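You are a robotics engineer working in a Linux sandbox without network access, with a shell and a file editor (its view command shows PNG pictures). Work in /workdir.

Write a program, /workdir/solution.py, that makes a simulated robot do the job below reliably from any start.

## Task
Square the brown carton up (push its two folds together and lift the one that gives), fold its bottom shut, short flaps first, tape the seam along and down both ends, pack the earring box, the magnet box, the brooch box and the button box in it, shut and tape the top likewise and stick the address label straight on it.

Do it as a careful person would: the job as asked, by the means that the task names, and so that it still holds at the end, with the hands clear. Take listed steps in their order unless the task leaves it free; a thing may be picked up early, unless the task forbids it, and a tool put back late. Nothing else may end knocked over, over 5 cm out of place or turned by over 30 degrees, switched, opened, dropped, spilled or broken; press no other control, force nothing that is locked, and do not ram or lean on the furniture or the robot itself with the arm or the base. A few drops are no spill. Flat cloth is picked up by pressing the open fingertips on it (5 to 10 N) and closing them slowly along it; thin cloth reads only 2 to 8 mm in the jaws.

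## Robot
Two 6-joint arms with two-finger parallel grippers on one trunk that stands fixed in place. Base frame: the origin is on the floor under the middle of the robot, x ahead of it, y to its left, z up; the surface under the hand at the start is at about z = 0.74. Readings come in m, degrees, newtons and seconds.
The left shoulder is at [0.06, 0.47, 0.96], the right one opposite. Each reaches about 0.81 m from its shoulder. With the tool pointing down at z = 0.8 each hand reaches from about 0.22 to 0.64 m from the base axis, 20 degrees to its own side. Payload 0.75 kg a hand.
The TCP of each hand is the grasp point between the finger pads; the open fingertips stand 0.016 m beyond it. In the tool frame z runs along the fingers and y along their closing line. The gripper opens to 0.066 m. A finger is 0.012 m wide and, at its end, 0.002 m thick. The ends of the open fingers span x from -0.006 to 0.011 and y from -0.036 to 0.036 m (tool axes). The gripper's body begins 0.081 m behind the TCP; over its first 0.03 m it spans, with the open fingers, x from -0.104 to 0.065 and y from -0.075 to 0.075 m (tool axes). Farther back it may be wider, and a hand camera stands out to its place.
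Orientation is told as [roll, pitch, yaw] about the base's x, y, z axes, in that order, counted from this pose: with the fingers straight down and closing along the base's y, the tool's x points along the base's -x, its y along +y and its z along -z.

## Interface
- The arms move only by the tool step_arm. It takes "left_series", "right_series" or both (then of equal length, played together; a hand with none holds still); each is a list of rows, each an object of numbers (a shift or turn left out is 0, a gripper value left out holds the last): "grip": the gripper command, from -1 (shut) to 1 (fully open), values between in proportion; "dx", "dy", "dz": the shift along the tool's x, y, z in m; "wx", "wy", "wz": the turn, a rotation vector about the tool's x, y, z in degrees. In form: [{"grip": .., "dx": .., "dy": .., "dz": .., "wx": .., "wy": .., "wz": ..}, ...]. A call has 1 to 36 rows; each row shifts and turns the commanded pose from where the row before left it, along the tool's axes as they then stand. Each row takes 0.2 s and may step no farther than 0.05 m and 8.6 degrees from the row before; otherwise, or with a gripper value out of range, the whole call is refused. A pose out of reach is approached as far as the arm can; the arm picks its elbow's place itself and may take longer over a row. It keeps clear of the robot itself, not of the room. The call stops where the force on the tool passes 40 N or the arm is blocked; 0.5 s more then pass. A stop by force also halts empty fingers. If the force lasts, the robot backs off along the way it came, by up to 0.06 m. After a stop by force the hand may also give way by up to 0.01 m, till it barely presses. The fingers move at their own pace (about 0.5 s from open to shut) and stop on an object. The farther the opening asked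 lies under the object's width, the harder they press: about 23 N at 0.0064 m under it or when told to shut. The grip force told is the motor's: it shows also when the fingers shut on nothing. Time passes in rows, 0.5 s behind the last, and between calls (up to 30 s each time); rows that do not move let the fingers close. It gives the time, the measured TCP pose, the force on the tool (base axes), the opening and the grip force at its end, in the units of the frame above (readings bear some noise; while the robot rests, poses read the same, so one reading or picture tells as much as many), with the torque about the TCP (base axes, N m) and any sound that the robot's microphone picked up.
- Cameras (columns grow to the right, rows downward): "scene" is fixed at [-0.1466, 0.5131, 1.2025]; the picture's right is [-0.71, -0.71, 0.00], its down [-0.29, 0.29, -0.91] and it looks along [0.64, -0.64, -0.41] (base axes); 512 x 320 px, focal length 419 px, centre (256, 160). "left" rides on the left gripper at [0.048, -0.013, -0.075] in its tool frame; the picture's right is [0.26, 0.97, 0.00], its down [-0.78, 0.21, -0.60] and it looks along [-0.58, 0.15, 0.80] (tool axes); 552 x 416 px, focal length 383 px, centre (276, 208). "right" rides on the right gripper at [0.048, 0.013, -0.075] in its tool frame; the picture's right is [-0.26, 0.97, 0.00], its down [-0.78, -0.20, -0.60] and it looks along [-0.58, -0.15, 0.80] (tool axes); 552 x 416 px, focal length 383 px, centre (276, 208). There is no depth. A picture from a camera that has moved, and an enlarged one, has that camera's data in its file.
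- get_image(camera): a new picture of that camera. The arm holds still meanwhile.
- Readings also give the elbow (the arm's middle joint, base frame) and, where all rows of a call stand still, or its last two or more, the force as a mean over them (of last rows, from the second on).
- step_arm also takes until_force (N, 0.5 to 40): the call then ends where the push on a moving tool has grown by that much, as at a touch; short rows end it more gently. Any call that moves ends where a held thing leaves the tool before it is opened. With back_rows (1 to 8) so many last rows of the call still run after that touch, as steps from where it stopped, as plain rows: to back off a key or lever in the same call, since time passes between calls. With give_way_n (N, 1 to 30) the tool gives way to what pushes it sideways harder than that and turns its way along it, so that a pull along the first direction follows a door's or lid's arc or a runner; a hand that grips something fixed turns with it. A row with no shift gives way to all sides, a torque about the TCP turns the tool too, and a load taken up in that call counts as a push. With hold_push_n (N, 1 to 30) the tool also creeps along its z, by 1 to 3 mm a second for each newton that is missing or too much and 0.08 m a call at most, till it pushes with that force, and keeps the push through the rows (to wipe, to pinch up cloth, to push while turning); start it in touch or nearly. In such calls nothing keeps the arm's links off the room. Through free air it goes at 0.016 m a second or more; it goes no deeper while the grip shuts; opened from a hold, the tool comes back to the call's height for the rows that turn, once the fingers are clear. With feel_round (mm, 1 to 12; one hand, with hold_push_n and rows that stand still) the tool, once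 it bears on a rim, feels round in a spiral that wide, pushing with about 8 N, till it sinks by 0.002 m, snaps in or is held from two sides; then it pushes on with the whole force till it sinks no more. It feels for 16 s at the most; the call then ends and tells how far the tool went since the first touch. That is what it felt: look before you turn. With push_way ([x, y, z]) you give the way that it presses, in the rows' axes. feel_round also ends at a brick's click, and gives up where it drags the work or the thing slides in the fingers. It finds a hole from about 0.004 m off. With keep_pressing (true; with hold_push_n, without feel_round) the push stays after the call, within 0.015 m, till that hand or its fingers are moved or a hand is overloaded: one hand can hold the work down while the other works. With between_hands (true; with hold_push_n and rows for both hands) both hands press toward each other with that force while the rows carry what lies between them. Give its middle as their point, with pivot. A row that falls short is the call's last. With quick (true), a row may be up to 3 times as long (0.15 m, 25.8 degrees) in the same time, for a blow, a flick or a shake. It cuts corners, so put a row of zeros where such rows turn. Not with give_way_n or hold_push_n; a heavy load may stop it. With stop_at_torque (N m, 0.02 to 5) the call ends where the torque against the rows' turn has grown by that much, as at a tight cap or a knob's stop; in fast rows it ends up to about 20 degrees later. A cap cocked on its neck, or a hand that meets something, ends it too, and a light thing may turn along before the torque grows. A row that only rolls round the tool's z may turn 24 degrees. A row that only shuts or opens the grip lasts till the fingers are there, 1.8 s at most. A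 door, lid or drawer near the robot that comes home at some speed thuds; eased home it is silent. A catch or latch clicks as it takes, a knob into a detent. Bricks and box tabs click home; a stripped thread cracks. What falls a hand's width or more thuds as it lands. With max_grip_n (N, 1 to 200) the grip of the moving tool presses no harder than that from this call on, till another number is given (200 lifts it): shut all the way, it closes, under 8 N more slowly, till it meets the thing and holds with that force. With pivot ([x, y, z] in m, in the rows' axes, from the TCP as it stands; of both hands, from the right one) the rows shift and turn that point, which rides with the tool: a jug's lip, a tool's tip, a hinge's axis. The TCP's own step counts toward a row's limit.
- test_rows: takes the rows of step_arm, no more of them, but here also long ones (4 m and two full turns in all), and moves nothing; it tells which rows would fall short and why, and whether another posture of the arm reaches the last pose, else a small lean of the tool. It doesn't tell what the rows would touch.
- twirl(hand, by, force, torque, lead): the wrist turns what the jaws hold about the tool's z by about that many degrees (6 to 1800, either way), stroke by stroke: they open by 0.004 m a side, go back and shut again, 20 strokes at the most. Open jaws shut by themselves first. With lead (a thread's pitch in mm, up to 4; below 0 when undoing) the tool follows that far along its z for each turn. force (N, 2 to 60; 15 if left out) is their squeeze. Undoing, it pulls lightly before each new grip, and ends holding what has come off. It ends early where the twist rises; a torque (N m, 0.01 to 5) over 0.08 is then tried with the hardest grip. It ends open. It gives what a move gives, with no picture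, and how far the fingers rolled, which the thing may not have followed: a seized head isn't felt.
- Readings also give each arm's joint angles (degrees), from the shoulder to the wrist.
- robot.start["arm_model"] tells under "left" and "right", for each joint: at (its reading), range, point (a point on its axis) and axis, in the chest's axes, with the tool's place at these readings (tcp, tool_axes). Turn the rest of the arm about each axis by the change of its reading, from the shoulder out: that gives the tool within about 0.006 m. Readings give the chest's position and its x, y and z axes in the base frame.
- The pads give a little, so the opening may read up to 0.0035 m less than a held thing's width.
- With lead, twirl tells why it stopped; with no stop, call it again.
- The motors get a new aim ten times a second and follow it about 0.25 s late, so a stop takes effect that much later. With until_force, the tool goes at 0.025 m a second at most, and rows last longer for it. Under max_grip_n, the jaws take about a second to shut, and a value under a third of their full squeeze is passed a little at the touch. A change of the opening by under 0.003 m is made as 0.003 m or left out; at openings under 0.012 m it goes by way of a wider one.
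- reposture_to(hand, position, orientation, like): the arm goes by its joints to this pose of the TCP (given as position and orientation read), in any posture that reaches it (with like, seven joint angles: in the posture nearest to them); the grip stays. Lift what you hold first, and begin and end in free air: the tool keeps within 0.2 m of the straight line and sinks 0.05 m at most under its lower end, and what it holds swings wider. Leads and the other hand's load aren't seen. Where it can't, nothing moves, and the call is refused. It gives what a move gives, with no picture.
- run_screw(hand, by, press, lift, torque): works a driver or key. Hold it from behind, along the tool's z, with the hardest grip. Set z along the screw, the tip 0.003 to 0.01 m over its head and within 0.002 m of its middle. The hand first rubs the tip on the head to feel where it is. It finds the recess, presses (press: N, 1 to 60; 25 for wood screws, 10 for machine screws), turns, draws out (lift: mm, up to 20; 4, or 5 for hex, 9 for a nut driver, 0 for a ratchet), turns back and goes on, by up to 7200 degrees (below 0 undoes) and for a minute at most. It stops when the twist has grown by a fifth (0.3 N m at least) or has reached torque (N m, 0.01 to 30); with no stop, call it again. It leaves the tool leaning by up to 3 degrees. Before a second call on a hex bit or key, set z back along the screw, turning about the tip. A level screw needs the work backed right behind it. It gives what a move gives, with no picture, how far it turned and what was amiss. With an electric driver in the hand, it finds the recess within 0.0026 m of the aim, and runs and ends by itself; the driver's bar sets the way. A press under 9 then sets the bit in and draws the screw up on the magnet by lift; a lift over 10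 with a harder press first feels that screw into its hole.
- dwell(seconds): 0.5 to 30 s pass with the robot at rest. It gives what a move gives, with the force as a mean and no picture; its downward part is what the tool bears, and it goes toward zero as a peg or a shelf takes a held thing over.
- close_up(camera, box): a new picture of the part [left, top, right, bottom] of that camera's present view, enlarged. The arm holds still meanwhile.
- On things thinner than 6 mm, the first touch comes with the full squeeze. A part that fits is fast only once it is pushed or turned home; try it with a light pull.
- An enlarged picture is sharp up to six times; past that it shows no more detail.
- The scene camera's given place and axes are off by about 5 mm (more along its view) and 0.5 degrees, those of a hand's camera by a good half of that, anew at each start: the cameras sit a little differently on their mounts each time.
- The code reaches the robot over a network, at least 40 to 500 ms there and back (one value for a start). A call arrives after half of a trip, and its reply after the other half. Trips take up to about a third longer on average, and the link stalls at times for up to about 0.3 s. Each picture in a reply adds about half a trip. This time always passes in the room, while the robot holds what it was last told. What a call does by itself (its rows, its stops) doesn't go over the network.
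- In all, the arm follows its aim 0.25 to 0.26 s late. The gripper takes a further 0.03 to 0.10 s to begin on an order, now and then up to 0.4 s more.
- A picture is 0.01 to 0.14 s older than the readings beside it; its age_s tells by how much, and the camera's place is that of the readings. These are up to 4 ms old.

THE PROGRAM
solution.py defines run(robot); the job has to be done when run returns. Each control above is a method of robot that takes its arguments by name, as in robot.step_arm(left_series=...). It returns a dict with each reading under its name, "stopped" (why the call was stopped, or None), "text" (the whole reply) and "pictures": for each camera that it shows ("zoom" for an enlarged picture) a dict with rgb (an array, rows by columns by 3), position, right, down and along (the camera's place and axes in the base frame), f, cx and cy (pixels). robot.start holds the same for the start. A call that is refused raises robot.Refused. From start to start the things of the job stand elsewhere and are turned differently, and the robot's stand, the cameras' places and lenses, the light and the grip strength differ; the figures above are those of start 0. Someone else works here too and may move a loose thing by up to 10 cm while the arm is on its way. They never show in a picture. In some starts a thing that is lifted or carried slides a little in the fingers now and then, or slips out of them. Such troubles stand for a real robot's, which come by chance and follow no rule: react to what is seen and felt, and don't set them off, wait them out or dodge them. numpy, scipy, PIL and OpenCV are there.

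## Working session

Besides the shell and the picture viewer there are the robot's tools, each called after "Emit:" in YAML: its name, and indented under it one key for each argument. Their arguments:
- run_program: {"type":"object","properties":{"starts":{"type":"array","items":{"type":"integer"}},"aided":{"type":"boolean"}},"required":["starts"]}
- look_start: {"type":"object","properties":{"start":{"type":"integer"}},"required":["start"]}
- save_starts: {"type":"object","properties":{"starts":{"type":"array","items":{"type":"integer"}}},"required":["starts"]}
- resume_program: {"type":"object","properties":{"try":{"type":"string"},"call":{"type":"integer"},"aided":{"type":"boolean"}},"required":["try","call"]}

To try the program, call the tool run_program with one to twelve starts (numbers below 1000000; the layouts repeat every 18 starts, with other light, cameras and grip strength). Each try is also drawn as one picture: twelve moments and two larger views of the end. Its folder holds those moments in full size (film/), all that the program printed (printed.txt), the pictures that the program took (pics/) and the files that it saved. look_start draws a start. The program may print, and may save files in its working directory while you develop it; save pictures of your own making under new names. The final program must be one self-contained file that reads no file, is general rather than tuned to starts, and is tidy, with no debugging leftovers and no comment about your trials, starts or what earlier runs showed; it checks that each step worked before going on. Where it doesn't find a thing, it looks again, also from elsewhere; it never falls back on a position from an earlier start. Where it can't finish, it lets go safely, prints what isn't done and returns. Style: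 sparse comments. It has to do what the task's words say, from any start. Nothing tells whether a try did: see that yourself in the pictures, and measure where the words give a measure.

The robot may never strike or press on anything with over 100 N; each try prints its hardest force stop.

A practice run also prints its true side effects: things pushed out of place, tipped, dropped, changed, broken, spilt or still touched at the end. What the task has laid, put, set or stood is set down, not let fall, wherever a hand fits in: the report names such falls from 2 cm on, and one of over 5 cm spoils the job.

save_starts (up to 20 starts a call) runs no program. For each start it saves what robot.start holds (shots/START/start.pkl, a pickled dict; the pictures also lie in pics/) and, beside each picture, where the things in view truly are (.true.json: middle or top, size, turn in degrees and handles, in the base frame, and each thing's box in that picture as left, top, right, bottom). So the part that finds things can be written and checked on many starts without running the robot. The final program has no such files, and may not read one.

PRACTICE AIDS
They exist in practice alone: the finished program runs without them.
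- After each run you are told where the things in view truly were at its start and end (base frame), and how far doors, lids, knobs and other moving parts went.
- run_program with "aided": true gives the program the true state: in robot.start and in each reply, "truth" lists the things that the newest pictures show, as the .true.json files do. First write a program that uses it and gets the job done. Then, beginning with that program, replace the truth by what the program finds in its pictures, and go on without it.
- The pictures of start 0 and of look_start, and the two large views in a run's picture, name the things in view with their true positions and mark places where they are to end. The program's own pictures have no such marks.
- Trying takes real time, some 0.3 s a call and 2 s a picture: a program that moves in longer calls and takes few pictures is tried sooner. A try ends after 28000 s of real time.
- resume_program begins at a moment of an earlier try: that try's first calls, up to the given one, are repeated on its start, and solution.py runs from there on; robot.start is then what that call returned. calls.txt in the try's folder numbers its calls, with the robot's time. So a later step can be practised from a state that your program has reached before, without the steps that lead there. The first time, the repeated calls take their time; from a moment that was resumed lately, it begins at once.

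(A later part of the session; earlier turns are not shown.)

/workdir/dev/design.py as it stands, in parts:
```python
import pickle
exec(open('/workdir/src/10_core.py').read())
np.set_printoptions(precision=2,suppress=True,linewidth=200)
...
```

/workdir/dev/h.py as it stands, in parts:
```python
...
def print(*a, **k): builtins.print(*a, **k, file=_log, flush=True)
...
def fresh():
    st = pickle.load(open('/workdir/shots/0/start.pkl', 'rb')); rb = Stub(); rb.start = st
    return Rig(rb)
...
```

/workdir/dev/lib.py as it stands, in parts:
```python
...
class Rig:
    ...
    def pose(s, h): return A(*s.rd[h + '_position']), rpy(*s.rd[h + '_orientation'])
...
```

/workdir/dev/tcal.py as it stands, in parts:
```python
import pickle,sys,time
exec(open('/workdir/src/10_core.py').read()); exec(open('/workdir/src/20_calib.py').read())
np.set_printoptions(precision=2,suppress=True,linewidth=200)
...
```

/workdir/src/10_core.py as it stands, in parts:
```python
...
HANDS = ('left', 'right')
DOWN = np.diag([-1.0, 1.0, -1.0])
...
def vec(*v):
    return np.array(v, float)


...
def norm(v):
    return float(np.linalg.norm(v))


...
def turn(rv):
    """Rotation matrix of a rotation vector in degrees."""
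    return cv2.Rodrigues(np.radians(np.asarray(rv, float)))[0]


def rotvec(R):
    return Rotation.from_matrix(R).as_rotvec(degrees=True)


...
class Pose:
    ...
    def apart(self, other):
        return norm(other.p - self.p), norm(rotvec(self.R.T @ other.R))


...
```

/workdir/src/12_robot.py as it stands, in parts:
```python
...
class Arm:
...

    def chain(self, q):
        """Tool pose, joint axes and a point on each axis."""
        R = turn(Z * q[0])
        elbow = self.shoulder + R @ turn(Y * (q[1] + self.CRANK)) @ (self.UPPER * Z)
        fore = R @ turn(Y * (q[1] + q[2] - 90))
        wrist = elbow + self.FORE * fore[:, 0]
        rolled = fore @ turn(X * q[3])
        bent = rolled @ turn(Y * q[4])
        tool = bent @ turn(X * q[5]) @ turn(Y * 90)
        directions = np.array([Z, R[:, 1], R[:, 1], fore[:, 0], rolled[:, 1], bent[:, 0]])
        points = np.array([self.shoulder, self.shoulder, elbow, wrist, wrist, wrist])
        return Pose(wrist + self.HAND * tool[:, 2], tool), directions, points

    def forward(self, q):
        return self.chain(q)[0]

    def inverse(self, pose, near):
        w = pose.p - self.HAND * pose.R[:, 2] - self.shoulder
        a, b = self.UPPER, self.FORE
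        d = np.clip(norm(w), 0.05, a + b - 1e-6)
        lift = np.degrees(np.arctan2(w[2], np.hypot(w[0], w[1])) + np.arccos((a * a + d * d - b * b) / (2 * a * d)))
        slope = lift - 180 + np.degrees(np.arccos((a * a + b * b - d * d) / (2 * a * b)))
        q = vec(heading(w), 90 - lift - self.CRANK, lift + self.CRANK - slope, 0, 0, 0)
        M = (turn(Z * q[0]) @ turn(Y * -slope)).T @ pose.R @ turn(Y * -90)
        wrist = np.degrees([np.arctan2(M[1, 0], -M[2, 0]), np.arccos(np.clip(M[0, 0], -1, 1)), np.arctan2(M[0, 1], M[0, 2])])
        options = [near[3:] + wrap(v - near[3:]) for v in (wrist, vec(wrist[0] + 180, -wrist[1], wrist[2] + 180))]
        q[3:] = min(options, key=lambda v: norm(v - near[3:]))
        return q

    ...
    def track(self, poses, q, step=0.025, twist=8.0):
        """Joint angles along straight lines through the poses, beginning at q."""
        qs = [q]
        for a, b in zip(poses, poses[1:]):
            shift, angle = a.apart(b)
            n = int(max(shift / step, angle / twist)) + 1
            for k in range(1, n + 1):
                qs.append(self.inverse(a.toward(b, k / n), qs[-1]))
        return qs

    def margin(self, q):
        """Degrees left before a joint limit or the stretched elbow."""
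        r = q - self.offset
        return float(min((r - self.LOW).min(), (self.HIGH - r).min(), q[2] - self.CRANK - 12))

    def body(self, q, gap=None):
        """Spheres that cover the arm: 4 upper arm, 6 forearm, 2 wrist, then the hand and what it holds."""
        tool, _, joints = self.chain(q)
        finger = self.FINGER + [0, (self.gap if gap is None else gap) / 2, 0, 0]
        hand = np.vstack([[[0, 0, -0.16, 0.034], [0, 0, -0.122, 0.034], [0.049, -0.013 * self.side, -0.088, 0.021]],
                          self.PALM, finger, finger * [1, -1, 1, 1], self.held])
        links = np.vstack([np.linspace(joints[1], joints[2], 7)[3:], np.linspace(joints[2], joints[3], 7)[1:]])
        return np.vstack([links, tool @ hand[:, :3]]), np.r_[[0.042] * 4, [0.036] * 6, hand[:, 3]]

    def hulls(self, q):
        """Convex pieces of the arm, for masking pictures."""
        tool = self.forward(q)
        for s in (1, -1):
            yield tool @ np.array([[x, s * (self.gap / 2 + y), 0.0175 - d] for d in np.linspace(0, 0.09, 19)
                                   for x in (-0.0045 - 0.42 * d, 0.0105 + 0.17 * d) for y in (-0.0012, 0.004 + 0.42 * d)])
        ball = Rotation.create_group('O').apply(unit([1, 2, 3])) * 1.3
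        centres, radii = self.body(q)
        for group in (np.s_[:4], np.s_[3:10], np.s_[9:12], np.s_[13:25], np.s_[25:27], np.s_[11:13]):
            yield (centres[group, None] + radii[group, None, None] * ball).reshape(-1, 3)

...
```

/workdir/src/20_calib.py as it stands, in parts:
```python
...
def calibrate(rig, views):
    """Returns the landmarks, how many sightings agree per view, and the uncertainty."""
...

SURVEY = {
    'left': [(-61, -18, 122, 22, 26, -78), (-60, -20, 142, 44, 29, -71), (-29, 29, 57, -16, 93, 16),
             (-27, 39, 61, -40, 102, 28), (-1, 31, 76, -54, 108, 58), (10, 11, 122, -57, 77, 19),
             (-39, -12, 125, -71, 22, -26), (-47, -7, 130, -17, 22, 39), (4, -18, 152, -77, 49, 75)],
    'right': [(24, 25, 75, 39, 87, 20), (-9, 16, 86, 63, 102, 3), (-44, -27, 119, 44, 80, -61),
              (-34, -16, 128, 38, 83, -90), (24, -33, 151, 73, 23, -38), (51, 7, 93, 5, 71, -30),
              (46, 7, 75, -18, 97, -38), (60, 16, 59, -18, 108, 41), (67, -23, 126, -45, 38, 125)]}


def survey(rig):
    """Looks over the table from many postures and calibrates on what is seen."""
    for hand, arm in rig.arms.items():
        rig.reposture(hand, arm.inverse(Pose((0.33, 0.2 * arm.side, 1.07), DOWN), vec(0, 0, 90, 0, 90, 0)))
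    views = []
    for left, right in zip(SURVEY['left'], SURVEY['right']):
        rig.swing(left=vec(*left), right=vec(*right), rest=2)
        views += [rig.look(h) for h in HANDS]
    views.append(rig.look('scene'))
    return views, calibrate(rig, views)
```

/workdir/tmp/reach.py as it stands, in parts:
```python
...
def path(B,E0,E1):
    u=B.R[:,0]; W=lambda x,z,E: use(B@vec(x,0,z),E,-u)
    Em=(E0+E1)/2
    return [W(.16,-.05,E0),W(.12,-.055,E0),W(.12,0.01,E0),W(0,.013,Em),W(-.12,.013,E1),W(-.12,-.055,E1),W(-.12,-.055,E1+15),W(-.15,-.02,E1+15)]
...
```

```bash
cd /workdir; python3 - <<'E'
import re
p='src/10_core.py'; s=open(p).read()
s=s.replace('''def rotvec(R):''','''def spin(axis, degrees):
    """Rotation matrices about a coordinate axis, for one angle or many."""
    a, i, j = np.radians(degrees), (axis + 1) % 3, (axis + 2) % 3
    R = np.zeros(np.shape(a) + (3, 3))
    R[..., axis, axis] = 1
    R[..., i, i] = R[..., j, j] = np.cos(a)
    R[..., j, i] = np.sin(a)
    R[..., i, j] = -R[..., j, i]
    return R


def rotvec(R):''')
open(p,'w').write(s)
p='src/12_robot.py'; s=open(p).read()
a=s.index('    def chain(self, q):'); b=s.index('    def forward(self, q):')
s=s[:a]+'''    def chain(self, q):
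        """Tool pose, joint axes and a point on each axis, for one posture or many."""
        q = np.transpose(q)
        R = spin(2, q[0])
        elbow = self.shoulder + self.UPPER * (R @ spin(1, q[1] + self.CRANK))[..., 2]
        fore = R @ spin(1, q[1] + q[2] - 90)
        wrist = elbow + self.FORE * fore[..., 0]
        rolled = fore @ spin(0, q[3])
        bent = rolled @ spin(1, q[4])
        tool = bent @ spin(0, q[5]) @ spin(1, 90)
        base = self.shoulder + 0 * elbow
        directions = np.array([R[..., 2], R[..., 1], R[..., 1], fore[..., 0], rolled[..., 1], bent[..., 0]])
        return Pose(wrist + self.HAND * tool[..., 2], tool), directions, np.array([base, base, elbow, wrist, wrist, wrist])

'''+s[b:]
a=s.index('    def margin(self, q):'); b=s.index('    def hulls(self, q):')
s=s[:a]+'''    def margin(self, q):
        """Degrees left before a joint limit or the stretched elbow."""
        q = np.atleast_2d(q)
        r = q - self.offset
        return float(min((r - self.LOW).min(), (self.HIGH - r).min(), q[:, 2].min() - self.CRANK - 12))

    def body(self, q, gap=None):
        """Spheres that cover the arm: 4 upper arm, 6 forearm, 2 wrist, then the hand and what it holds."""
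        tool, _, joints = self.chain(q)
        finger = self.FINGER + [0, (self.gap if gap is None else gap) / 2, 0, 0]
        hand = np.vstack([[[0, 0, -0.16, 0.034], [0, 0, -0.122, 0.034], [0.049, -0.013 * self.side, -0.088, 0.021]],
                          self.PALM, finger, finger * [1, -1, 1, 1], self.held])
        centres = np.concatenate([np.linspace(joints[1], joints[2], 7, axis=-2)[..., 3:, :],
                                  np.linspace(joints[2], joints[3], 7, axis=-2)[..., 1:, :],
                                  tool.p[..., None, :] + hand[:, :3] @ np.swapaxes(tool.R, -1, -2)], -2)
        return centres, np.r_[[0.042] * 4, [0.036] * 6, hand[:, 3]]

'''+s[b:]
s=s.replace('''        M = (turn(Z * q[0]) @ turn(Y * -slope)).T @ pose.R @ turn(Y * -90)''','''        M = spin(1, slope) @ spin(2, -q[0]) @ pose.R @ spin(1, -90)''')
s=s.replace("        return qs\n","        return np.array(qs)\n")
open(p,'w').write(s)
p='src/20_calib.py'; s=open(p).read()
a=s.index('SURVEY = {'); b=s.index('def survey(rig)')
s=s[:a]+'''SURVEY = {
    'left': [(-61, -18, 122, 22, 26, -78), (-60, -20, 142, 44, 29, -71), (-24, 9, 82, -32, 93, -51),
             (-33, 26, 65, -40, 97, -66), (-29, 29, 57, -16, 93, 16), (-27, 39, 61, -40, 102, 28),
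             (-1, 31, 76, -54, 108, 58), (10, 11, 122, -57, 77, 19), (-39, -12, 125, -71, 22, -26),
             (-47, -7, 130, -17, 22, 39), (4, -18, 152, -77, 49, 75)],
    'right': [(24, 25, 75, 39, 87, 20), (5, -7, 102, 34, 83, 76), (-28, -2, 98, 37, 94, 43),
              (-9, 16, 86, 63, 102, 3), (-44, -27, 119, 44, 80, -61), (-34, -16, 128, 38, 83, -90),
              (24, -33, 151, 73, 23, -38), (51, 7, 93, 5, 71, -30), (46, 7, 75, -18, 97, -38),
              (60, 16, 59, -18, 108, 41), (67, -23, 126, -45, 38, 125)]}


'''+s[b:]
open(p,'w').write(s)
E
cat > tmp/t1.py <<'E'
import sys; sys.path.insert(0,'/workdir/dev')
from x import *
g=fresh(); g.start0=g.robot.start
Q={h:[g.arms[h].inverse(Pose((0.33, 0.2 * g.arms[h].side, 1.07), DOWN), vec(0, 0, 90, 0, 90, 0))]+[vec(*q) for q in SURVEY[h]] for h in HANDS}
for k in range(11):
    (c,r),(d,s)=[g.arms[h].body(np.linspace(Q[h][k],Q[h][k+1],20)) for h in HANDS]
    print(k,round((np.linalg.norm(c[:,:,None]-d[:,None],axis=3)-r[:,None]-s).min(),3),round((c[...,2]-r).min(),3),round((d[...,2]-s).min(),3))
t=time.time()
for i in range(1000): g.left.inverse(g.left.goal,g.left.q)
print(time.time()-t); t=time.time()
for i in range(1000): g.left.body(g.left.q)
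print(time.time()-t)
print(g.left.forward(g.left.q).apart(g.left.read))
E
python3 -B tmp/t1.py; dev/dry
```

```text
0 0.234 1.03 0.967
1 0.263 0.933 0.967
2 0.514 0.933 1.049
3 0.406 1.028 1.048
4 0.406 0.995 1.048
5 0.592 0.924 0.972
6 0.534 0.924 0.961
7 0.409 0.892 0.961
8 0.237 0.892 0.984
9 0.196 0.919 1.054
10 0.196 0.889 1.032
0.04448103904724121
0.07815980911254883
(2.2887833992611187e-16, 1.2409071993565576e-14)
Traceback (most recent call last):
  File "<string>", line 2, in <module>
    import runpy; runpy.run_path('/workdir/solution.py')['run'](None); print('dry ok')
                  ~~~~~~~~~~~~~~~~~~~~~~~~~~~~~~~~~~~~~~~~~~~~~^^^^^^
  File "/workdir/solution.py", line 4, in run
    g = begin(robot)
  File "/workdir/dev/h.py", line 59, in begin
    s = Rig(robot); s.n = 0; s.start0 = robot.start; s.extra = {}; note(s, robot.start)
  File "m.py", line 310, in __init__
    self.arms = {h: Arm(h, robot.start['arm_model'][h]) for h in HANDS}
                           ^^^^^^^^^^^
AttributeError: 'NoneType' object has no attribute 'start'
```

Emit:
run_program:
  starts: [0,1,2,3,4,5,6,7,8]
  aided: true

```text
start 0: the program ran to its end; ended at 51 s after 36 calls; force stops 0; side effects: none; picture: runs/045_start0/film.png
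truly, at the start (base frame, m): brown carton middle [0.439, -0.115, 0.742], turned -90.0 degrees; earring box middle [0.343, 0.064, 0.753], turned 35.0 degrees; brown carton inside top [0.397, -0.115, 0.818], turned -90.0 degrees; magnet box middle [0.44, 0.181, 0.755], turned -123.0 degrees; brooch box middle [0.465, 0.057, 0.752], turned 2.0 degrees; button box middle [0.318, 0.231, 0.754], turned -91.0 degrees; address label middle [0.595, 0.182, 0.815], turned -108.0 degrees; brown carton back bottom flap middle [0.353, -0.265, 0.751], turned to 0.0 degrees (shut 90.0, open 0.0); brown carton front bottom flap middle [0.353, -0.115, 0.742], turned to 0.0 degrees (shut 90.0, open 0.0); brown carton left bottom flap middle [0.357, -0.085, 0.748], turned to 0.0 degrees (shut 90.0, open 0.0); brown carton back wall middle [0.439, -0.265, 0.751], turned to 178.0 degrees (shut 90.0, open 0.0); brown carton left wall middle [0.439, -0.085, 0.748], turned to 2.0 degrees (shut 90.0, open 0.0); brown carton right bottom flap middle [0.357, -0.295, 0.744], turned to -0.0 degrees (shut 90.0, open 0.0); brown carton back top flap middle [0.525, -0.265, 0.751], turned to 0.0 degrees (shut 90.0, open 0.0); brown carton front top flap middle [0.526, -0.115, 0.742], turned to 0.0 degrees (shut 90.0, open 0.0); brown carton left top flap middle [0.522, -0.085, 0.748], turned to 0.0 degrees (shut 90.0, open 0.0)
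truly, at the end (base frame, m): brown carton middle [0.439, -0.115, 0.742], turned -90.0 degrees; earring box middle [0.343, 0.064, 0.753], turned 35.0 degrees; brown carton inside top [0.397, -0.115, 0.818], turned -90.0 degrees; magnet box middle [0.44, 0.181, 0.755], turned -123.0 degrees; brooch box middle [0.465, 0.057, 0.752], turned 2.0 degrees; button box middle [0.318, 0.231, 0.754], turned -91.0 degrees; address label middle [0.595, 0.182, 0.815], turned -108.0 degrees; toadstool cap middle [0.51, 0.425, 0.749], turned 90.0 degrees; brown carton left bottom flap middle [0.357, -0.085, 0.748], turned to 0.0 degrees (shut 90.0, open 0.0); brown carton front bottom flap middle [0.353, -0.115, 0.742], turned to 0.0 degrees (shut 90.0, open 0.0); brown carton back bottom flap middle [0.353, -0.265, 0.751], turned to 0.0 degrees (shut 90.0, open 0.0); brown carton right bottom flap middle [0.357, -0.295, 0.744], turned to -0.0 degrees (shut 90.0, open 0.0); brown carton left wall middle [0.439, -0.085, 0.748], turned to 2.0 degrees (shut 90.0, open 0.0); label feeder middle [0.62, 0.174, 0.777], turned -108.0 degrees; brown carton back wall middle [0.439, -0.265, 0.751], turned to 178.0 degrees (shut 90.0, open 0.0); brown carton left top flap middle [0.522, -0.085, 0.748], turned to 0.0 degrees (shut 90.0, open 0.0)
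truly, parts that move: brown carton back bottom flap turns from 90 (shut) to 0 (open) degrees: 0 at the start, 0 to 0 on the way, 0 at the end; brown carton front bottom flap turns from 90 (shut) to 0 (open) degrees: 0 at the start, 0 to 0 on the way, 0 at the end; brown carton left bottom flap turns from 90 (shut) to 0 (open) degrees: 0 at the start, 0 to 0 on the way, 0 at the end; brown carton back wall turns from 90 (shut) to 0 (open) degrees: 178 at the start, 178 to 178 on the way, 178 at the end; brown carton left wall turns from 90 (shut) to 0 (open) degrees: 2 at the start, 2 to 2 on the way, 2 at the end; brown carton right bottom flap turns from 90 (shut) to 0 (open) degrees: -0 at the start, -0 to -0 on the way, -0 at the end; brown carton back top flap turns from 90 (shut) to 0 (open) degrees: 0 at the start, 0 to 0 on the way, 0 at the end; brown carton front top flap turns from 90 (shut) to 0 (open) degrees: 0 at the start, 0 to 0 on the way, 0 at the end

start 1: the program ran to its end; ended at 56 s after 36 calls; force stops 0; side effects: none; picture: runs/045_start1/film.png
truly, at the start (base frame, m): brown carton middle [0.426, -0.021, 0.742], turned -97.0 degrees; earring box middle [0.309, 0.33, 0.753], turned -161.0 degrees; brown carton inside top [0.384, -0.016, 0.818], turned -97.0 degrees; magnet box middle [0.36, 0.175, 0.755], turned -72.0 degrees; brooch box middle [0.467, 0.209, 0.752], turned 169.0 degrees; button box middle [0.445, 0.319, 0.754], turned 4.0 degrees; address label middle [0.567, 0.21, 0.815], turned -76.0 degrees; brown carton front bottom flap middle [0.34, -0.011, 0.742], turned to 0.0 degrees (shut 90.0, open 0.0); brown carton left bottom flap middle [0.348, 0.018, 0.748], turned to 0.0 degrees (shut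 90.0, open 0.0); brown carton back bottom flap middle [0.323, -0.16, 0.751], turned to 0.0 degrees (shut 90.0, open 0.0); brown carton left wall middle [0.43, 0.009, 0.748], turned to 2.0 degrees (shut 90.0, open 0.0); brown carton back wall middle [0.409, -0.17, 0.751], turned to 178.0 degrees (shut 90.0, open 0.0); brown carton left top flap middle [0.511, -0.001, 0.748], turned to 0.0 degrees (shut 90.0, open 0.0); brown carton front top flap middle [0.512, -0.031, 0.742], turned to 0.0 degrees (shut 90.0, open 0.0); brown carton back top flap middle [0.495, -0.18, 0.751], turned to 0.0 degrees (shut 90.0, open 0.0); carton leaflet middle [0.684, -0.096, 0.873], turned -101.0 degrees
truly, at the end (base frame, m): brown carton middle [0.426, -0.021, 0.742], turned -97.0 degrees; earring box middle [0.309, 0.33, 0.753], turned -161.0 degrees; brown carton inside top [0.384, -0.016, 0.818], turned -97.0 degrees; magnet box middle [0.36, 0.175, 0.755], turned -72.0 degrees; brooch box middle [0.467, 0.209, 0.752], turned 169.0 degrees; button box middle [0.445, 0.319, 0.754], turned 4.0 degrees; address label middle [0.567, 0.21, 0.815], turned -76.0 degrees; label feeder middle [0.593, 0.217, 0.777], turned -76.0 degrees; brown carton back wall middle [0.409, -0.17, 0.751], turned to 178.0 degrees (shut 90.0, open 0.0); brown carton left bottom flap middle [0.348, 0.018, 0.748], turned to 0.0 degrees (shut 90.0, open 0.0); brown carton back top flap middle [0.495, -0.18, 0.751], turned to 0.0 degrees (shut 90.0, open 0.0); brown carton left wall middle [0.43, 0.009, 0.748], turned to 2.0 degrees (shut 90.0, open 0.0); brown carton front top flap middle [0.512, -0.031, 0.742], turned to 0.0 degrees (shut 90.0, open 0.0); brown carton left top flap middle [0.511, -0.001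, 0.748], turned to 0.0 degrees (shut 90.0, open 0.0)
truly, parts that move: brown carton front bottom flap turns from 90 (shut) to 0 (open) degrees: 0 at the start, 0 to 0 on the way, 0 at the end; brown carton left bottom flap turns from 90 (shut) to 0 (open) degrees: 0 at the start, 0 to 0 on the way, 0 at the end; brown carton back bottom flap turns from 90 (shut) to 0 (open) degrees: 0 at the start, 0 to 0 on the way, 0 at the end; brown carton left wall turns from 90 (shut) to 0 (open) degrees: 2 at the start, 2 to 2 on the way, 2 at the end; brown carton back wall turns from 90 (shut) to 0 (open) degrees: 178 at the start, 178 to 178 on the way, 178 at the end; brown carton left top flap turns from 90 (shut) to 0 (open) degrees: 0 at the start, 0 to 0 on the way, 0 at the end; brown carton front top flap turns from 90 (shut) to 0 (open) degrees: 0 at the start, 0 to 0 on the way, 0 at the end; brown carton back top flap turns from 90 (shut) to 0 (open) degrees: 0 at the start, 0 to 0 on the way, 0 at the end

start 2: the program ran to its end; ended at 50 s after 36 calls; force stops 0; side effects: none; picture: runs/045_start2/film.png
truly, at the start (base frame, m): brown carton middle [0.43, -0.161, 0.742], turned -90.0 degrees; earring box middle [0.305, 0.08, 0.753], turned -69.0 degrees; brown carton inside top [0.388, -0.161, 0.818], turned -90.0 degrees; magnet box middle [0.344, 0.245, 0.755], turned -152.0 degrees; brooch box middle [0.425, 0.039, 0.752], turned -92.0 degrees; button box middle [0.462, 0.209, 0.754], turned 41.0 degrees; address label middle [0.57, 0.094, 0.815], turned -90.0 degrees; brown carton left bottom flap middle [0.348, -0.131, 0.748], turned to 0.0 degrees (shut 90.0, open 0.0); brown carton front bottom flap middle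 [0.344, -0.161, 0.742], turned to 0.0 degrees (shut 90.0, open 0.0); brown carton left wall middle [0.43, -0.131, 0.748], turned to 2.0 degrees (shut 90.0, open 0.0); brown carton back bottom flap middle [0.344, -0.311, 0.751], turned to 0.0 degrees (shut 90.0, open 0.0); brown carton back wall middle [0.43, -0.311, 0.751], turned to 178.0 degrees (shut 90.0, open 0.0); brown carton right bottom flap middle [0.348, -0.341, 0.744], turned to -0.0 degrees (shut 90.0, open 0.0); brown carton left top flap middle [0.512, -0.131, 0.748], turned to 0.0 degrees (shut 90.0, open 0.0); brown carton right wall middle [0.43, -0.341, 0.744], turned to 2.0 degrees (shut 90.0, open 0.0); brown carton front top flap middle [0.516, -0.161, 0.742], turned to 0.0 degrees (shut 90.0, open 0.0)
truly, at the end (base frame, m): earring box middle [0.305, 0.08, 0.753], turned -69.0 degrees; brown carton inside top [0.388, -0.161, 0.818], turned -90.0 degrees; magnet box middle [0.344, 0.245, 0.755], turned -152.0 degrees; brooch box middle [0.425, 0.039, 0.752], turned -92.0 degrees; button box middle [0.462, 0.209, 0.754], turned 41.0 degrees; address label middle [0.57, 0.094, 0.815], turned -90.0 degrees; toadstool stem middle [0.346, 0.416, 0.768], turned -90.0 degrees; corner log middle [0.346, 0.46, 0.779], turned -90.0 degrees; toadstool stem middle [0.394, 0.416, 0.768], turned -90.0 degrees; corner log middle [0.394, 0.46, 0.779], turned -90.0 degrees; corner log middle [0.346, 0.504, 0.779], turned -90.0 degrees; corner log middle [0.394, 0.504, 0.779], turned -90.0 degrees; toadstool cap middle [0.51, 0.375, 0.749], turned 90.0 degrees; toadstool cap middle [0.51, 0.445, 0.749], turned 90.0 degrees; chimney pot middle [0.5, 0.545, 0.752], turned 90.0 degrees; brown carton left bottom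 flap middle [0.348, -0.131, 0.748], turned to 0.0 degrees (shut 90.0, open 0.0)
truly, parts that move: brown carton left bottom flap turns from 90 (shut) to 0 (open) degrees: 0 at the start, 0 to 0 on the way, 0 at the end; brown carton front bottom flap turns from 90 (shut) to 0 (open) degrees: 0 at the start, 0 to 0 on the way, 0 at the end; brown carton left wall turns from 90 (shut) to 0 (open) degrees: 2 at the start, 2 to 2 on the way, 2 at the end; brown carton back bottom flap turns from 90 (shut) to 0 (open) degrees: 0 at the start, 0 to 0 on the way, 0 at the end; brown carton back wall turns from 90 (shut) to 0 (open) degrees: 178 at the start, 178 to 178 on the way, 178 at the end; brown carton right bottom flap turns from 90 (shut) to 0 (open) degrees: -0 at the start, -0 to -0 on the way, -0 at the end; brown carton left top flap turns from 90 (shut) to 0 (open) degrees: 0 at the start, 0 to 0 on the way, 0 at the end; brown carton right wall turns from 90 (shut) to 0 (open) degrees: 2 at the start, 2 to 2 on the way, 2 at the end

start 3: the program ran to its end; ended at 43 s after 36 calls; force stops 0; side effects: none; picture: runs/045_start3/film.png
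truly, at the start (base frame, m): brown carton middle [0.477, -0.15, 0.742], turned -105.0 degrees; earring box middle [0.54, 0.028, 0.753], turned 124.0 degrees; brown carton inside top [0.436, -0.139, 0.818], turned -105.0 degrees; magnet box middle [0.351, 0.196, 0.755], turned 19.0 degrees; brooch box middle [0.382, 0.037, 0.752], turned 137.0 degrees; button box middle [0.485, 0.216, 0.754], turned 89.0 degrees; address label middle [0.607, 0.178, 0.815], turned -100.0 degrees; brown carton left bottom flap middle [0.405, -0.099, 0.748], turned to 0.0 degrees (shut 90.0, open 0.0); brown carton front bottom flap middle [0.394, -0.127, 0.742], turned to 0.0 degrees (shut 90.0, open 0.0); brown carton left wall middle [0.485, -0.121, 0.748], turned to 2.0 degrees (shut 90.0, open 0.0); brown carton back bottom flap middle [0.354, -0.272, 0.751], turned to 0.0 degrees (shut 90.0, open 0.0); brown carton back wall middle [0.438, -0.295, 0.751], turned to 178.0 degrees (shut 90.0, open 0.0); brown carton right bottom flap middle [0.35, -0.302, 0.744], turned to -0.0 degrees (shut 90.0, open 0.0); brown carton left top flap middle [0.564, -0.142, 0.748], turned to 0.0 degrees (shut 90.0, open 0.0); brown carton front top flap middle [0.56, -0.172, 0.742], turned to 0.0 degrees (shut 90.0, open 0.0); brown carton back top flap middle [0.521, -0.317, 0.751], turned to 0.0 degrees (shut 90.0, open 0.0)
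truly, at the end (base frame, m): earring box middle [0.54, 0.028, 0.753], turned 124.0 degrees; brown carton inside top [0.436, -0.139, 0.818], turned -105.0 degrees; magnet box middle [0.351, 0.196, 0.755], turned 19.0 degrees; brooch box middle [0.382, 0.037, 0.752], turned 137.0 degrees; button box middle [0.485, 0.216, 0.754], turned 89.0 degrees; address label middle [0.607, 0.178, 0.815], turned -100.0 degrees; brown carton back bottom flap middle [0.354, -0.272, 0.751], turned to 0.0 degrees (shut 90.0, open 0.0); brown carton front bottom flap middle [0.394, -0.127, 0.742], turned to 0.0 degrees (shut 90.0, open 0.0); brown carton left bottom flap middle [0.405, -0.099, 0.748], turned to 0.0 degrees (shut 90.0, open 0.0); brown carton right bottom flap middle [0.35, -0.302, 0.744], turned to -0.0 degrees (shut 90.0, open 0.0); brown carton back wall middle [0.438, -0.295, 0.751], turned to 178.0 degrees (shut 90.0, open 0.0); brown carton left wall middle [0.485, -0.121, 0.748], turned to 2.0 degrees (shut 90.0, open 0.0); label feeder middle [0.633, 0.174, 0.777], turned -100.0 degrees; brown carton back top flap middle [0.521, -0.317, 0.751], turned to 0.0 degrees (shut 90.0, open 0.0); brown carton left top flap middle [0.564, -0.142, 0.748], turned to 0.0 degrees (shut 90.0, open 0.0); brown carton front top flap middle [0.56, -0.172, 0.742], turned to 0.0 degrees (shut 90.0, open 0.0)
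truly, parts that move: brown carton left bottom flap turns from 90 (shut) to 0 (open) degrees: 0 at the start, 0 to 0 on the way, 0 at the end; brown carton front bottom flap turns from 90 (shut) to 0 (open) degrees: 0 at the start, 0 to 0 on the way, 0 at the end; brown carton left wall turns from 90 (shut) to 0 (open) degrees: 2 at the start, 2 to 2 on the way, 2 at the end; brown carton back bottom flap turns from 90 (shut) to 0 (open) degrees: 0 at the start, 0 to 0 on the way, 0 at the end; brown carton back wall turns from 90 (shut) to 0 (open) degrees: 178 at the start, 178 to 178 on the way, 178 at the end; brown carton right bottom flap turns from 90 (shut) to 0 (open) degrees: -0 at the start, -0 to -0 on the way, -0 at the end; brown carton left top flap turns from 90 (shut) to 0 (open) degrees: 0 at the start, 0 to 0 on the way, 0 at the end; brown carton front top flap turns from 90 (shut) to 0 (open) degrees: 0 at the start, 0 to 0 on the way, 0 at the end

start 4: the program ran to its end; ended at 43 s after 36 calls; force stops 0; side effects: none; picture: runs/045_start4/film.png
truly, at the start (base frame, m): brown carton middle [0.479, -0.226, 0.742], turned -113.0 degrees; earring box middle [0.385, -0.035, 0.753], turned 159.0 degrees; brown carton inside top [0.441, -0.21, 0.818], turned -113.0 degrees; magnet box middle [0.426, 0.149, 0.755], turned -79.0 degrees; brooch box middle [0.515, -0.047, 0.752], turned 108.0 degrees; button box middle [0.394, 0.244, 0.754], turned 3.0 degrees; address label middle [0.572, 0.095, 0.815], turned -85.0 degrees; brown carton left bottom flap middle [0.415, -0.166, 0.748], turned to 0.0 degrees (shut 90.0, open 0.0); brown carton front bottom flap middle [0.4, -0.193, 0.742], turned to 0.0 degrees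 (shut 90.0, open 0.0); brown carton back bottom flap middle [0.342, -0.331, 0.751], turned to 0.0 degrees (shut 90.0, open 0.0); brown carton left wall middle [0.491, -0.198, 0.748], turned to 2.0 degrees (shut 90.0, open 0.0); brown carton right bottom flap middle [0.334, -0.36, 0.744], turned to -0.0 degrees (shut 90.0, open 0.0); brown carton back wall middle [0.422, -0.364, 0.751], turned to 178.0 degrees (shut 90.0, open 0.0); label feeder middle [0.598, 0.097, 0.777], turned -85.0 degrees; brown carton right wall middle [0.41, -0.392, 0.744], turned to 2.0 degrees (shut 90.0, open 0.0); brown carton left top flap middle [0.567, -0.23, 0.748], turned to 0.0 degrees (shut 90.0, open 0.0)
truly, at the end (base frame, m): brown carton middle [0.479, -0.226, 0.742], turned -113.0 degrees; earring box middle [0.385, -0.035, 0.753], turned 159.0 degrees; brown carton inside top [0.441, -0.21, 0.818], turned -113.0 degrees; magnet box middle [0.426, 0.149, 0.755], turned -79.0 degrees; brooch box middle [0.515, -0.047, 0.752], turned 108.0 degrees; button box middle [0.394, 0.244, 0.754], turned 3.0 degrees; address label middle [0.572, 0.095, 0.815], turned -85.0 degrees; toadstool stem middle [0.346, 0.416, 0.768], turned -90.0 degrees; corner log middle [0.346, 0.46, 0.779], turned -90.0 degrees; toadstool stem middle [0.394, 0.416, 0.768], turned -90.0 degrees; corner log middle [0.394, 0.46, 0.779], turned -90.0 degrees; corner log middle [0.394, 0.504, 0.779], turned -90.0 degrees; toadstool cap middle [0.51, 0.375, 0.749], turned 90.0 degrees; toadstool cap middle [0.51, 0.445, 0.749], turned 90.0 degrees; chimney pot middle [0.5, 0.545, 0.752], turned 90.0 degrees; cat figure middle [0.559, 0.5, 0.766], turned -96.0 degrees
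truly, parts that move: brown carton left bottom flap turns from 90 (shut) to 0 (open) degrees: 0 at the start, 0 to 0 on the way, 0 at the end; brown carton front bottom flap turns from 90 (shut) to 0 (open) degrees: 0 at the start, 0 to 0 on the way, 0 at the end; brown carton back bottom flap turns from 90 (shut) to 0 (open) degrees: 0 at the start, 0 to 0 on the way, 0 at the end; brown carton left wall turns from 90 (shut) to 0 (open) degrees: 2 at the start, 2 to 2 on the way, 2 at the end; brown carton right bottom flap turns from 90 (shut) to 0 (open) degrees: -0 at the start, -0 to -0 on the way, -0 at the end; brown carton back wall turns from 90 (shut) to 0 (open) degrees: 178 at the start, 178 to 178 on the way, 178 at the end; brown carton right wall turns from 90 (shut) to 0 (open) degrees: 2 at the start, 2 to 2 on the way, 2 at the end; brown carton left top flap turns from 90 (shut) to 0 (open) degrees: 0 at the start, 0 to 0 on the way, 0 at the end

start 5: the program ran to its end; ended at 54 s after 36 calls; force stops 0; side effects: none; picture: runs/045_start5/film.png
truly, at the start (base frame, m): brown carton middle [0.456, -0.104, 0.742], turned -86.0 degrees; earring box middle [0.369, 0.282, 0.753], turned -91.0 degrees; brown carton inside top [0.414, -0.107, 0.818], turned -86.0 degrees; magnet box middle [0.487, 0.079, 0.755], turned 148.0 degrees; brooch box middle [0.381, 0.07, 0.752], turned 163.0 degrees; button box middle [0.46, 0.252, 0.754], turned -63.0 degrees; address label middle [0.665, 0.21, 0.815], turned -82.0 degrees; brown carton left bottom flap middle [0.372, -0.079, 0.748], turned to 0.0 degrees (shut 90.0, open 0.0); brown carton front bottom flap middle [0.37, -0.11, 0.742], turned to 0.0 degrees (shut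 90.0, open 0.0); brown carton back bottom flap middle [0.38, -0.259, 0.751], turned to 0.0 degrees (shut 90.0, open 0.0); brown carton left wall middle [0.454, -0.074, 0.748], turned to 2.0 degrees (shut 90.0, open 0.0); brown carton right bottom flap middle [0.385, -0.289, 0.744], turned to -0.0 degrees (shut 90.0, open 0.0); brown carton back wall middle [0.466, -0.254, 0.751], turned to 178.0 degrees (shut 90.0, open 0.0); brown carton right wall middle [0.468, -0.284, 0.744], turned to 2.0 degrees (shut 90.0, open 0.0); brown carton left top flap middle [0.537, -0.069, 0.748], turned to 0.0 degrees (shut 90.0, open 0.0); brown carton front top flap middle [0.543, -0.099, 0.742], turned to 0.0 degrees (shut 90.0, open 0.0)
truly, at the end (base frame, m): brown carton middle [0.456, -0.104, 0.742], turned -86.0 degrees; earring box middle [0.369, 0.282, 0.753], turned -91.0 degrees; brown carton inside top [0.414, -0.107, 0.818], turned -86.0 degrees; magnet box middle [0.487, 0.079, 0.755], turned 148.0 degrees; brooch box middle [0.381, 0.07, 0.752], turned 163.0 degrees; button box middle [0.46, 0.252, 0.754], turned -63.0 degrees; address label middle [0.665, 0.21, 0.815], turned -82.0 degrees; toadstool stem middle [0.396, 0.516, 0.768], turned -90.0 degrees; toadstool stem middle [0.444, 0.516, 0.768], turned -90.0 degrees; corner log middle [0.396, 0.56, 0.779], turned -90.0 degrees; corner log middle [0.444, 0.56, 0.779], turned -90.0 degrees; toadstool cap middle [0.56, 0.475, 0.749], turned 90.0 degrees; brown carton front bottom flap middle [0.37, -0.11, 0.742], turned to 0.0 degrees (shut 90.0, open 0.0); brown carton left bottom flap middle [0.372, -0.079, 0.748], turned to 0.0 degrees (shut 90.0, open 0.0); brown carton back bottom flap middle [0.38,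 -0.259, 0.751], turned to 0.0 degrees (shut 90.0, open 0.0); toadstool cap middle [0.56, 0.545, 0.749], turned 90.0 degrees
truly, parts that move: brown carton left bottom flap turns from 90 (shut) to 0 (open) degrees: 0 at the start, 0 to 0 on the way, 0 at the end; brown carton front bottom flap turns from 90 (shut) to 0 (open) degrees: 0 at the start, 0 to 0 on the way, 0 at the end; brown carton back bottom flap turns from 90 (shut) to 0 (open) degrees: 0 at the start, 0 to 0 on the way, 0 at the end; brown carton left wall turns from 90 (shut) to 0 (open) degrees: 2 at the start, 2 to 2 on the way, 2 at the end; brown carton right bottom flap turns from 90 (shut) to 0 (open) degrees: -0 at the start, -0 to -0 on the way, -0 at the end; brown carton back wall turns from 90 (shut) to 0 (open) degrees: 178 at the start, 178 to 178 on the way, 178 at the end; brown carton right wall turns from 90 (shut) to 0 (open) degrees: 2 at the start, 2 to 2 on the way, 2 at the end; brown carton left top flap turns from 90 (shut) to 0 (open) degrees: 0 at the start, 0 to 0 on the way, 0 at the end

start 6: the program ran to its end; ended at 48 s after 36 calls; force stops 0; side effects: none; picture: runs/045_start6/film.png
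truly, at the start (base frame, m): brown carton middle [0.387, -0.141, 0.742], turned -61.0 degrees; earring box middle [0.307, 0.031, 0.753], turned 9.0 degrees; brown carton inside top [0.35, -0.162, 0.818], turned -61.0 degrees; magnet box middle [0.317, 0.154, 0.755], turned 155.0 degrees; brooch box middle [0.486, 0.232, 0.752], turned 33.0 degrees; button box middle [0.331, 0.261, 0.754], turned 162.0 degrees; address label middle [0.585, 0.18, 0.815], turned -97.0 degrees; brown carton left bottom flap middle [0.3, -0.155, 0.748], turned to 0.0 degrees (shut 90.0, open 0.0); brown carton front bottom flap middle [0.311, -0.183, 0.742], turned to 0.0 degrees (shut 90.0, open 0.0); brown carton left wall middle [0.373, -0.115, 0.748], turned to 2.0 degrees (shut 90.0, open 0.0); brown carton left top flap middle [0.445, -0.075, 0.748], turned to 0.0 degrees (shut 90.0, open 0.0); brown carton front top flap middle [0.463, -0.1, 0.742], turned to 0.0 degrees (shut 90.0, open 0.0); brown carton back bottom flap middle [0.384, -0.314, 0.751], turned to 0.0 degrees (shut 90.0, open 0.0); brown carton back wall middle [0.459, -0.273, 0.751], turned to 178.0 degrees (shut 90.0, open 0.0); brown carton right bottom flap middle [0.402, -0.339, 0.744], turned to -0.0 degrees (shut 90.0, open 0.0); brown carton right wall middle [0.474, -0.299, 0.744], turned to 2.0 degrees (shut 90.0, open 0.0)
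truly, at the end (base frame, m): earring box middle [0.307, 0.031, 0.753], turned 9.0 degrees; brown carton inside top [0.35, -0.162, 0.818], turned -61.0 degrees; magnet box middle [0.317, 0.154, 0.755], turned 155.0 degrees; brooch box middle [0.486, 0.232, 0.752], turned 33.0 degrees; button box middle [0.331, 0.261, 0.754], turned 162.0 degrees; address label middle [0.585, 0.18, 0.815], turned -97.0 degrees; toadstool stem middle [0.346, 0.466, 0.768], turned -90.0 degrees; toadstool stem middle [0.394, 0.466, 0.768], turned -90.0 degrees; corner log middle [0.346, 0.51, 0.779], turned -90.0 degrees; corner log middle [0.394, 0.51, 0.779], turned -90.0 degrees; corner log middle [0.394, 0.554, 0.779], turned -90.0 degrees; toadstool cap middle [0.51, 0.425, 0.749], turned 90.0 degrees; toadstool cap middle [0.51, 0.495, 0.749], turned 90.0 degrees; brown carton left bottom flap middle [0.3, -0.155, 0.748], turned to 0.0 degrees (shut 90.0, open 0.0); brown carton front bottom flap middle [0.311, -0.183, 0.742], turned to 0.0 degrees (shut 90.0, open 0.0); brown carton left wall middle [0.373, -0.115, 0.748], turned to 2.0 degrees (shut 90.0, open 0.0)
truly, parts that move: brown carton left bottom flap turns from 90 (shut) to 0 (open) degrees: 0 at the start, 0 to 0 on the way, 0 at the end; brown carton front bottom flap turns from 90 (shut) to 0 (open) degrees: 0 at the start, 0 to 0 on the way, 0 at the end; brown carton left wall turns from 90 (shut) to 0 (open) degrees: 2 at the start, 2 to 2 on the way, 2 at the end; brown carton left top flap turns from 90 (shut) to 0 (open) degrees: 0 at the start, 0 to 0 on the way, 0 at the end; brown carton front top flap turns from 90 (shut) to 0 (open) degrees: 0 at the start, 0 to 0 on the way, 0 at the end; brown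 carton back bottom flap turns from 90 (shut) to 0 (open) degrees: 0 at the start, 0 to 0 on the way, 0 at the end; brown carton back wall turns from 90 (shut) to 0 (open) degrees: 178 at the start, 178 to 178 on the way, 178 at the end; brown carton right bottom flap turns from 90 (shut) to 0 (open) degrees: -0 at the start, -0 to -0 on the way, -0 at the end

start 7: the program ran to its end; ended at 46 s after 36 calls; force stops 0; side effects: none; picture: runs/045_start7/film.png
truly, at the start (base frame, m): brown carton middle [0.424, -0.137, 0.742], turned -92.0 degrees; earring box middle [0.3, 0.025, 0.753], turned -105.0 degrees; brown carton inside top [0.382, -0.136, 0.818], turned -92.0 degrees; magnet box middle [0.302, 0.204, 0.755], turned 148.0 degrees; brooch box middle [0.407, 0.068, 0.752], turned -104.0 degrees; button box middle [0.398, 0.2, 0.754], turned 75.0 degrees; address label middle [0.581, 0.086, 0.815], turned -86.0 degrees; brown carton back bottom flap middle [0.332, -0.284, 0.751], turned to 0.0 degrees (shut 90.0, open 0.0); brown carton back wall middle [0.419, -0.287, 0.751], turned to 178.0 degrees (shut 90.0, open 0.0); brown carton front bottom flap middle [0.338, -0.134, 0.742], turned to 0.0 degrees (shut 90.0, open 0.0); brown carton left bottom flap middle [0.343, -0.104, 0.748], turned to 0.0 degrees (shut 90.0, open 0.0); brown carton left wall middle [0.425, -0.107, 0.748], turned to 2.0 degrees (shut 90.0, open 0.0); brown carton back top flap middle [0.505, -0.29, 0.751], turned to 0.0 degrees (shut 90.0, open 0.0); brown carton front top flap middle [0.51, -0.14, 0.742], turned to 0.0 degrees (shut 90.0, open 0.0); brown carton left top flap middle [0.507, -0.11, 0.748], turned to 0.0 degrees (shut 90.0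, open 0.0); carton leaflet middle [0.672, -0.213, 0.873], turned -90.0 degrees
truly, at the end (base frame, m): brown carton middle [0.424, -0.137, 0.742], turned -92.0 degrees; earring box middle [0.3, 0.025, 0.753], turned -105.0 degrees; brown carton inside top [0.382, -0.136, 0.818], turned -92.0 degrees; magnet box middle [0.302, 0.204, 0.755], turned 148.0 degrees; brooch box middle [0.407, 0.068, 0.752], turned -104.0 degrees; button box middle [0.398, 0.2, 0.754], turned 75.0 degrees; address label middle [0.581, 0.086, 0.815], turned -86.0 degrees; brown carton left bottom flap middle [0.343, -0.104, 0.748], turned to 0.0 degrees (shut 90.0, open 0.0); brown carton front bottom flap middle [0.338, -0.134, 0.742], turned to 0.0 degrees (shut 90.0, open 0.0); brown carton back bottom flap middle [0.332, -0.284, 0.751], turned to 0.0 degrees (shut 90.0, open 0.0); brown carton left wall middle [0.425, -0.107, 0.748], turned to 2.0 degrees (shut 90.0, open 0.0); brown carton back wall middle [0.419, -0.287, 0.751], turned to 178.0 degrees (shut 90.0, open 0.0); brown carton left top flap middle [0.507, -0.11, 0.748], turned to 0.0 degrees (shut 90.0, open 0.0); brown carton front top flap middle [0.51, -0.14, 0.742], turned to 0.0 degrees (shut 90.0, open 0.0); brown carton back top flap middle [0.505, -0.29, 0.751], turned to 0.0 degrees (shut 90.0, open 0.0); label feeder middle [0.607, 0.087, 0.777], turned -86.0 degrees
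truly, parts that move: brown carton back bottom flap turns from 90 (shut) to 0 (open) degrees: 0 at the start, 0 to 0 on the way, 0 at the end; brown carton back wall turns from 90 (shut) to 0 (open) degrees: 178 at the start, 178 to 178 on the way, 178 at the end; brown carton front bottom flap turns from 90 (shut) to 0 (open) degrees: 0 at the start, 0 to 0 on the way, 0 at the end; brown carton left bottom flap turns from 90 (shut) to 0 (open) degrees: 0 at the start, 0 to 0 on the way, 0 at the end; brown carton left wall turns from 90 (shut) to 0 (open) degrees: 2 at the start, 2 to 2 on the way, 2 at the end; brown carton back top flap turns from 90 (shut) to 0 (open) degrees: 0 at the start, 0 to 0 on the way, 0 at the end; brown carton front top flap turns from 90 (shut) to 0 (open) degrees: 0 at the start, 0 to 0 on the way, 0 at the end; brown carton left top flap turns from 90 (shut) to 0 (open) degrees: 0 at the start, 0 to 0 on the way, 0 at the end

start 8: the program ran to its end; ended at 44 s after 36 calls; force stops 0; side effects: none; picture: runs/045_start8/film.png
truly, at the start (base frame, m): brown carton middle [0.451, -0.196, 0.742], turned -100.0 degrees; earring box middle [0.292, 0.025, 0.753], turned 2.0 degrees; brown carton inside top [0.41, -0.189, 0.818], turned -100.0 degrees; magnet box middle [0.402, 0.117, 0.755], turned 74.0 degrees; brooch box middle [0.369, 0.248, 0.752], turned -7.0 degrees; button box middle [0.452, 0.225, 0.754], turned -76.0 degrees; address label middle [0.57, 0.094, 0.815], turned -90.0 degrees; brown carton left bottom flap middle [0.375, -0.152, 0.748], turned to 0.0 degrees (shut 90.0, open 0.0); brown carton front bottom flap middle [0.366, -0.181, 0.742], turned to 0.0 degrees (shut 90.0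, open 0.0); brown carton left wall middle [0.456, -0.166, 0.748], turned to 2.0 degrees (shut 90.0, open 0.0); brown carton back bottom flap middle [0.34, -0.329, 0.751], turned to 0.0 degrees (shut 90.0, open 0.0); label feeder middle [0.596, 0.094, 0.777], turned -90.0 degrees; brown carton back wall middle [0.425, -0.343, 0.751], turned to 178.0 degrees (shut 90.0, open 0.0); brown carton left top flap middle [0.537, -0.18, 0.748], turned to 0.0 degrees (shut 90.0, open 0.0); brown carton front top flap middle [0.536, -0.21, 0.742], turned to 0.0 degrees (shut 90.0, open 0.0); brown carton back top flap middle [0.511, -0.358, 0.751], turned to 0.0 degrees (shut 90.0, open 0.0)
truly, at the end (base frame, m): brown carton middle [0.451, -0.196, 0.742], turned -100.0 degrees; earring box middle [0.292, 0.025, 0.753], turned 2.0 degrees; brown carton inside top [0.41, -0.189, 0.818], turned -100.0 degrees; magnet box middle [0.402, 0.117, 0.755], turned 74.0 degrees; brooch box middle [0.369, 0.248, 0.752], turned -7.0 degrees; button box middle [0.452, 0.225, 0.754], turned -76.0 degrees; address label middle [0.57, 0.094, 0.815], turned -90.0 degrees; toadstool stem middle [0.346, 0.416, 0.768], turned -90.0 degrees; corner log middle [0.346, 0.46, 0.779], turned -90.0 degrees; toadstool stem middle [0.394, 0.416, 0.768], turned -90.0 degrees; corner log middle [0.394, 0.46, 0.779], turned -90.0 degrees; corner log middle [0.346, 0.504, 0.779], turned -90.0 degrees; corner log middle [0.394, 0.504, 0.779], turned -90.0 degrees; toadstool cap middle [0.51, 0.375, 0.749], turned 90.0 degrees; toadstool cap middle [0.51, 0.445, 0.749], turned 90.0 degrees; chimney pot middle [0.5, 0.545, 0.752], turned 90.0 degrees
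truly, parts that move: brown carton left bottom flap turns from 90 (shut) to 0 (open) degrees: 0 at the start, 0 to 0 on the way, 0 at the end; brown carton front bottom flap turns from 90 (shut) to 0 (open) degrees: 0 at the start, 0 to 0 on the way, 0 at the end; brown carton left wall turns from 90 (shut) to 0 (open) degrees: 2 at the start, 2 to 2 on the way, 2 at the end; brown carton back bottom flap turns from 90 (shut) to 0 (open) degrees: 0 at the start, 0 to 0 on the way, 0 at the end; brown carton back wall turns from 90 (shut) to 0 (open) degrees: 178 at the start, 178 to 178 on the way, 178 at the end; brown carton left top flap turns from 90 (shut) to 0 (open) degrees: 0 at the start, 0 to 0 on the way, 0 at the end; brown carton front top flap turns from 90 (shut) to 0 (open) degrees: 0 at the start, 0 to 0 on the way, 0 at the end; brown carton back top flap turns from 90 (shut) to 0 (open) degrees: 0 at the start, 0 to 0 on the way, 0 at the end
```

```bash
cd /workdir; cat > tmp/t1.py <<'E'
import sys; sys.path.insert(0,'/workdir/dev')
from x import *
for s in map(int,sys.argv[1:]):
    g=pickle.load(open(f'ck/raw_{s}.pkl','rb')); t=time.time(); V=g.extra['views']
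    P,n,cov=calibrate(g,V)
    near=P[(abs(P[:,2]-0.741)<0.006)]; A=np.c_[near[:,:2]-(0.42,0),np.ones(len(near))]; w=np.ones(len(near))
    for i in range(10): c=np.linalg.lstsq(A*w[:,None],near[:,2]*w,rcond=None)[0]; w=1/(1+((near[:,2]-A@c)/0.001)**2)
    print(s,round(time.time()-t,1),len(P),len(near),'plane',np.round(c,4),'sd',np.round(np.median(abs(near[:,2]-A@c))*1000,2),n,'\n   ',np.round(g.left.offset,1),np.round(g.right.offset,1), np.round(np.sqrt(np.diag(cov))[[0,1,2,3,4,5,12,13,14,15,16,17]],2))
    g.extra['marks']=P; pickle.dump(g,open(f'ck/cal_{s}.pkl','wb'))
E
(python3 -B tmp/t1.py 0 1 2 3 > tmp/a.txt & python3 -B tmp/t1.py 4 5 6 7 8 > tmp/b.txt; wait); cat tmp/a.txt tmp/b.txt
```

```text
0 19.5 519 30 plane [ 0.0014 -0.0033  0.7407] sd 2.05 [373  92 213  51 220  14 143 183 300  46 105 145 209 138 179  98 323 140 233 224 176 180  97] 
    [ 2.1 -0.6  0.5 -3.3  1.1 -0.4] [ 0.8  0.2 -0.4 -0.1 -2.5  1.3] [0.02 0.03 0.03 0.01 0.01 0.25 0.02 0.04 0.03 0.01 0.02 0.25]
1 14.1 423 13 plane [0.0173 0.001  0.7425] sd 1.71 [246 108 227  27 136   9 101 184 197  59 118 137 148 165 172 112 212 161 155 213 225 168 130] 
    [-1.7 -0.  -0.4  3.4 -1.1  1.2] [ 0.8 -0.  -0.2 -3.6  1.4 -1.5] [0.02 0.03 0.03 0.01 0.01 0.25 0.02 0.05 0.04 0.01 0.02 0.25]
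2 10.0 493 20 plane [0.0095 0.0015 0.7408] sd 0.79 [296  62 140  42 122  32 155 139 290  93  95 145 157 161 119  74 282 115 254 199 143 100 160] 
    [-0.7 -0.4 -0.  -0.8 -0.8 -1.1] [-0.3 -0.3 -0.1 -2.6  3.9  2.5] [0.02 0.04 0.03 0.01 0.01 0.25 0.03 0.05 0.04 0.01 0.02 0.25]
3 14.0 717 30 plane [ 0.0041 -0.002   0.7431] sd 0.55 [325 204 295  54 152  18 111 390 262 151 126 290 140 422 114 134 318 275 197 449 212 370  92] 
    [ 1.4 -0.5 -0.1 -3.8 -1.   3.6] [ 0.3 -0.3 -0.3 -1.2 -0.9  3.8] [0.01 0.03 0.03 0.01 0.01 0.25 0.02 0.03 0.02 0.01 0.01 0.25]
4 19.4 558 58 plane [0.0285 0.0009 0.7393] sd 2.32 [201 175  98  72  92  24  88 339 154 164 106 250 118 312  74 155 222 193 120 366 108 370 173] 
    [-0.2  0.5 -0.7  2.4  1.8  2.2] [ 0.8 -0.4  0.9 -0.7 -2.8  1.6] [0.02 0.05 0.04 0.01 0.01 0.25 0.02 0.03 0.02 0.01 0.01 0.25]
5 15.4 717 35 plane [ 0.0047 -0.0118  0.7428] sd 0.68 [311 181 192  60 153  19  96 482 240 161 106 332 174 478  82 136 259 234 203 507 191 391 133] 
    [ 1.3 -0.6  0.4 -2.1  0.4  1.4] [-0.2  0.  -0.8  1.8 -0.5 -0.6] [0.01 0.03 0.03 0.01 0.01 0.25 0.02 0.03 0.02 0.01 0.01 0.25]
6 9.9 469 30 plane [-0.0125 -0.0102  0.7423] sd 2.6 [263  85 130  63 145  39  96 233 229 105 153 181 168 204 119 111 282 140 173 220 174 195  65] 
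    [ 0.6  0.   0.1 -2.   0.7  3.6] [-0.6  0.2 -0.2  1.   1.6  0.6] [0.02 0.04 0.03 0.01 0.01 0.25 0.02 0.04 0.03 0.01 0.02 0.25]
7 6.8 342 17 plane [-0.0021  0.0028  0.7419] sd 0.57 [168 101  79  47 104  22  95 213 106  90  80 142  84 161  69  76 184 115 109 189  61  84  26] 
    [ 0.9 -0.5  0.  -2.3  0.7  3.5] [-1.1 -0.1 -0.9  2.4  2.9  5.6] [0.02 0.05 0.04 0.01 0.02 0.25 0.03 0.04 0.03 0.01 0.02 0.25]
8 7.8 515 31 plane [ 0.0008 -0.0024  0.7421] sd 0.38 [292  91 189  40 145  26 217 215 257  74 140 139 173 181 109  68 292 140 167 236 141 225  24] 
    [-1.3  0.1 -0.5  3.5 -0.9  2.8] [ 0.7 -0.4 -0.  -1.9 -0.9 -1.3] [0.02 0.04 0.03 0.01 0.01 0.25 0.02 0.04 0.03 0.01 0.02 0.25]
```

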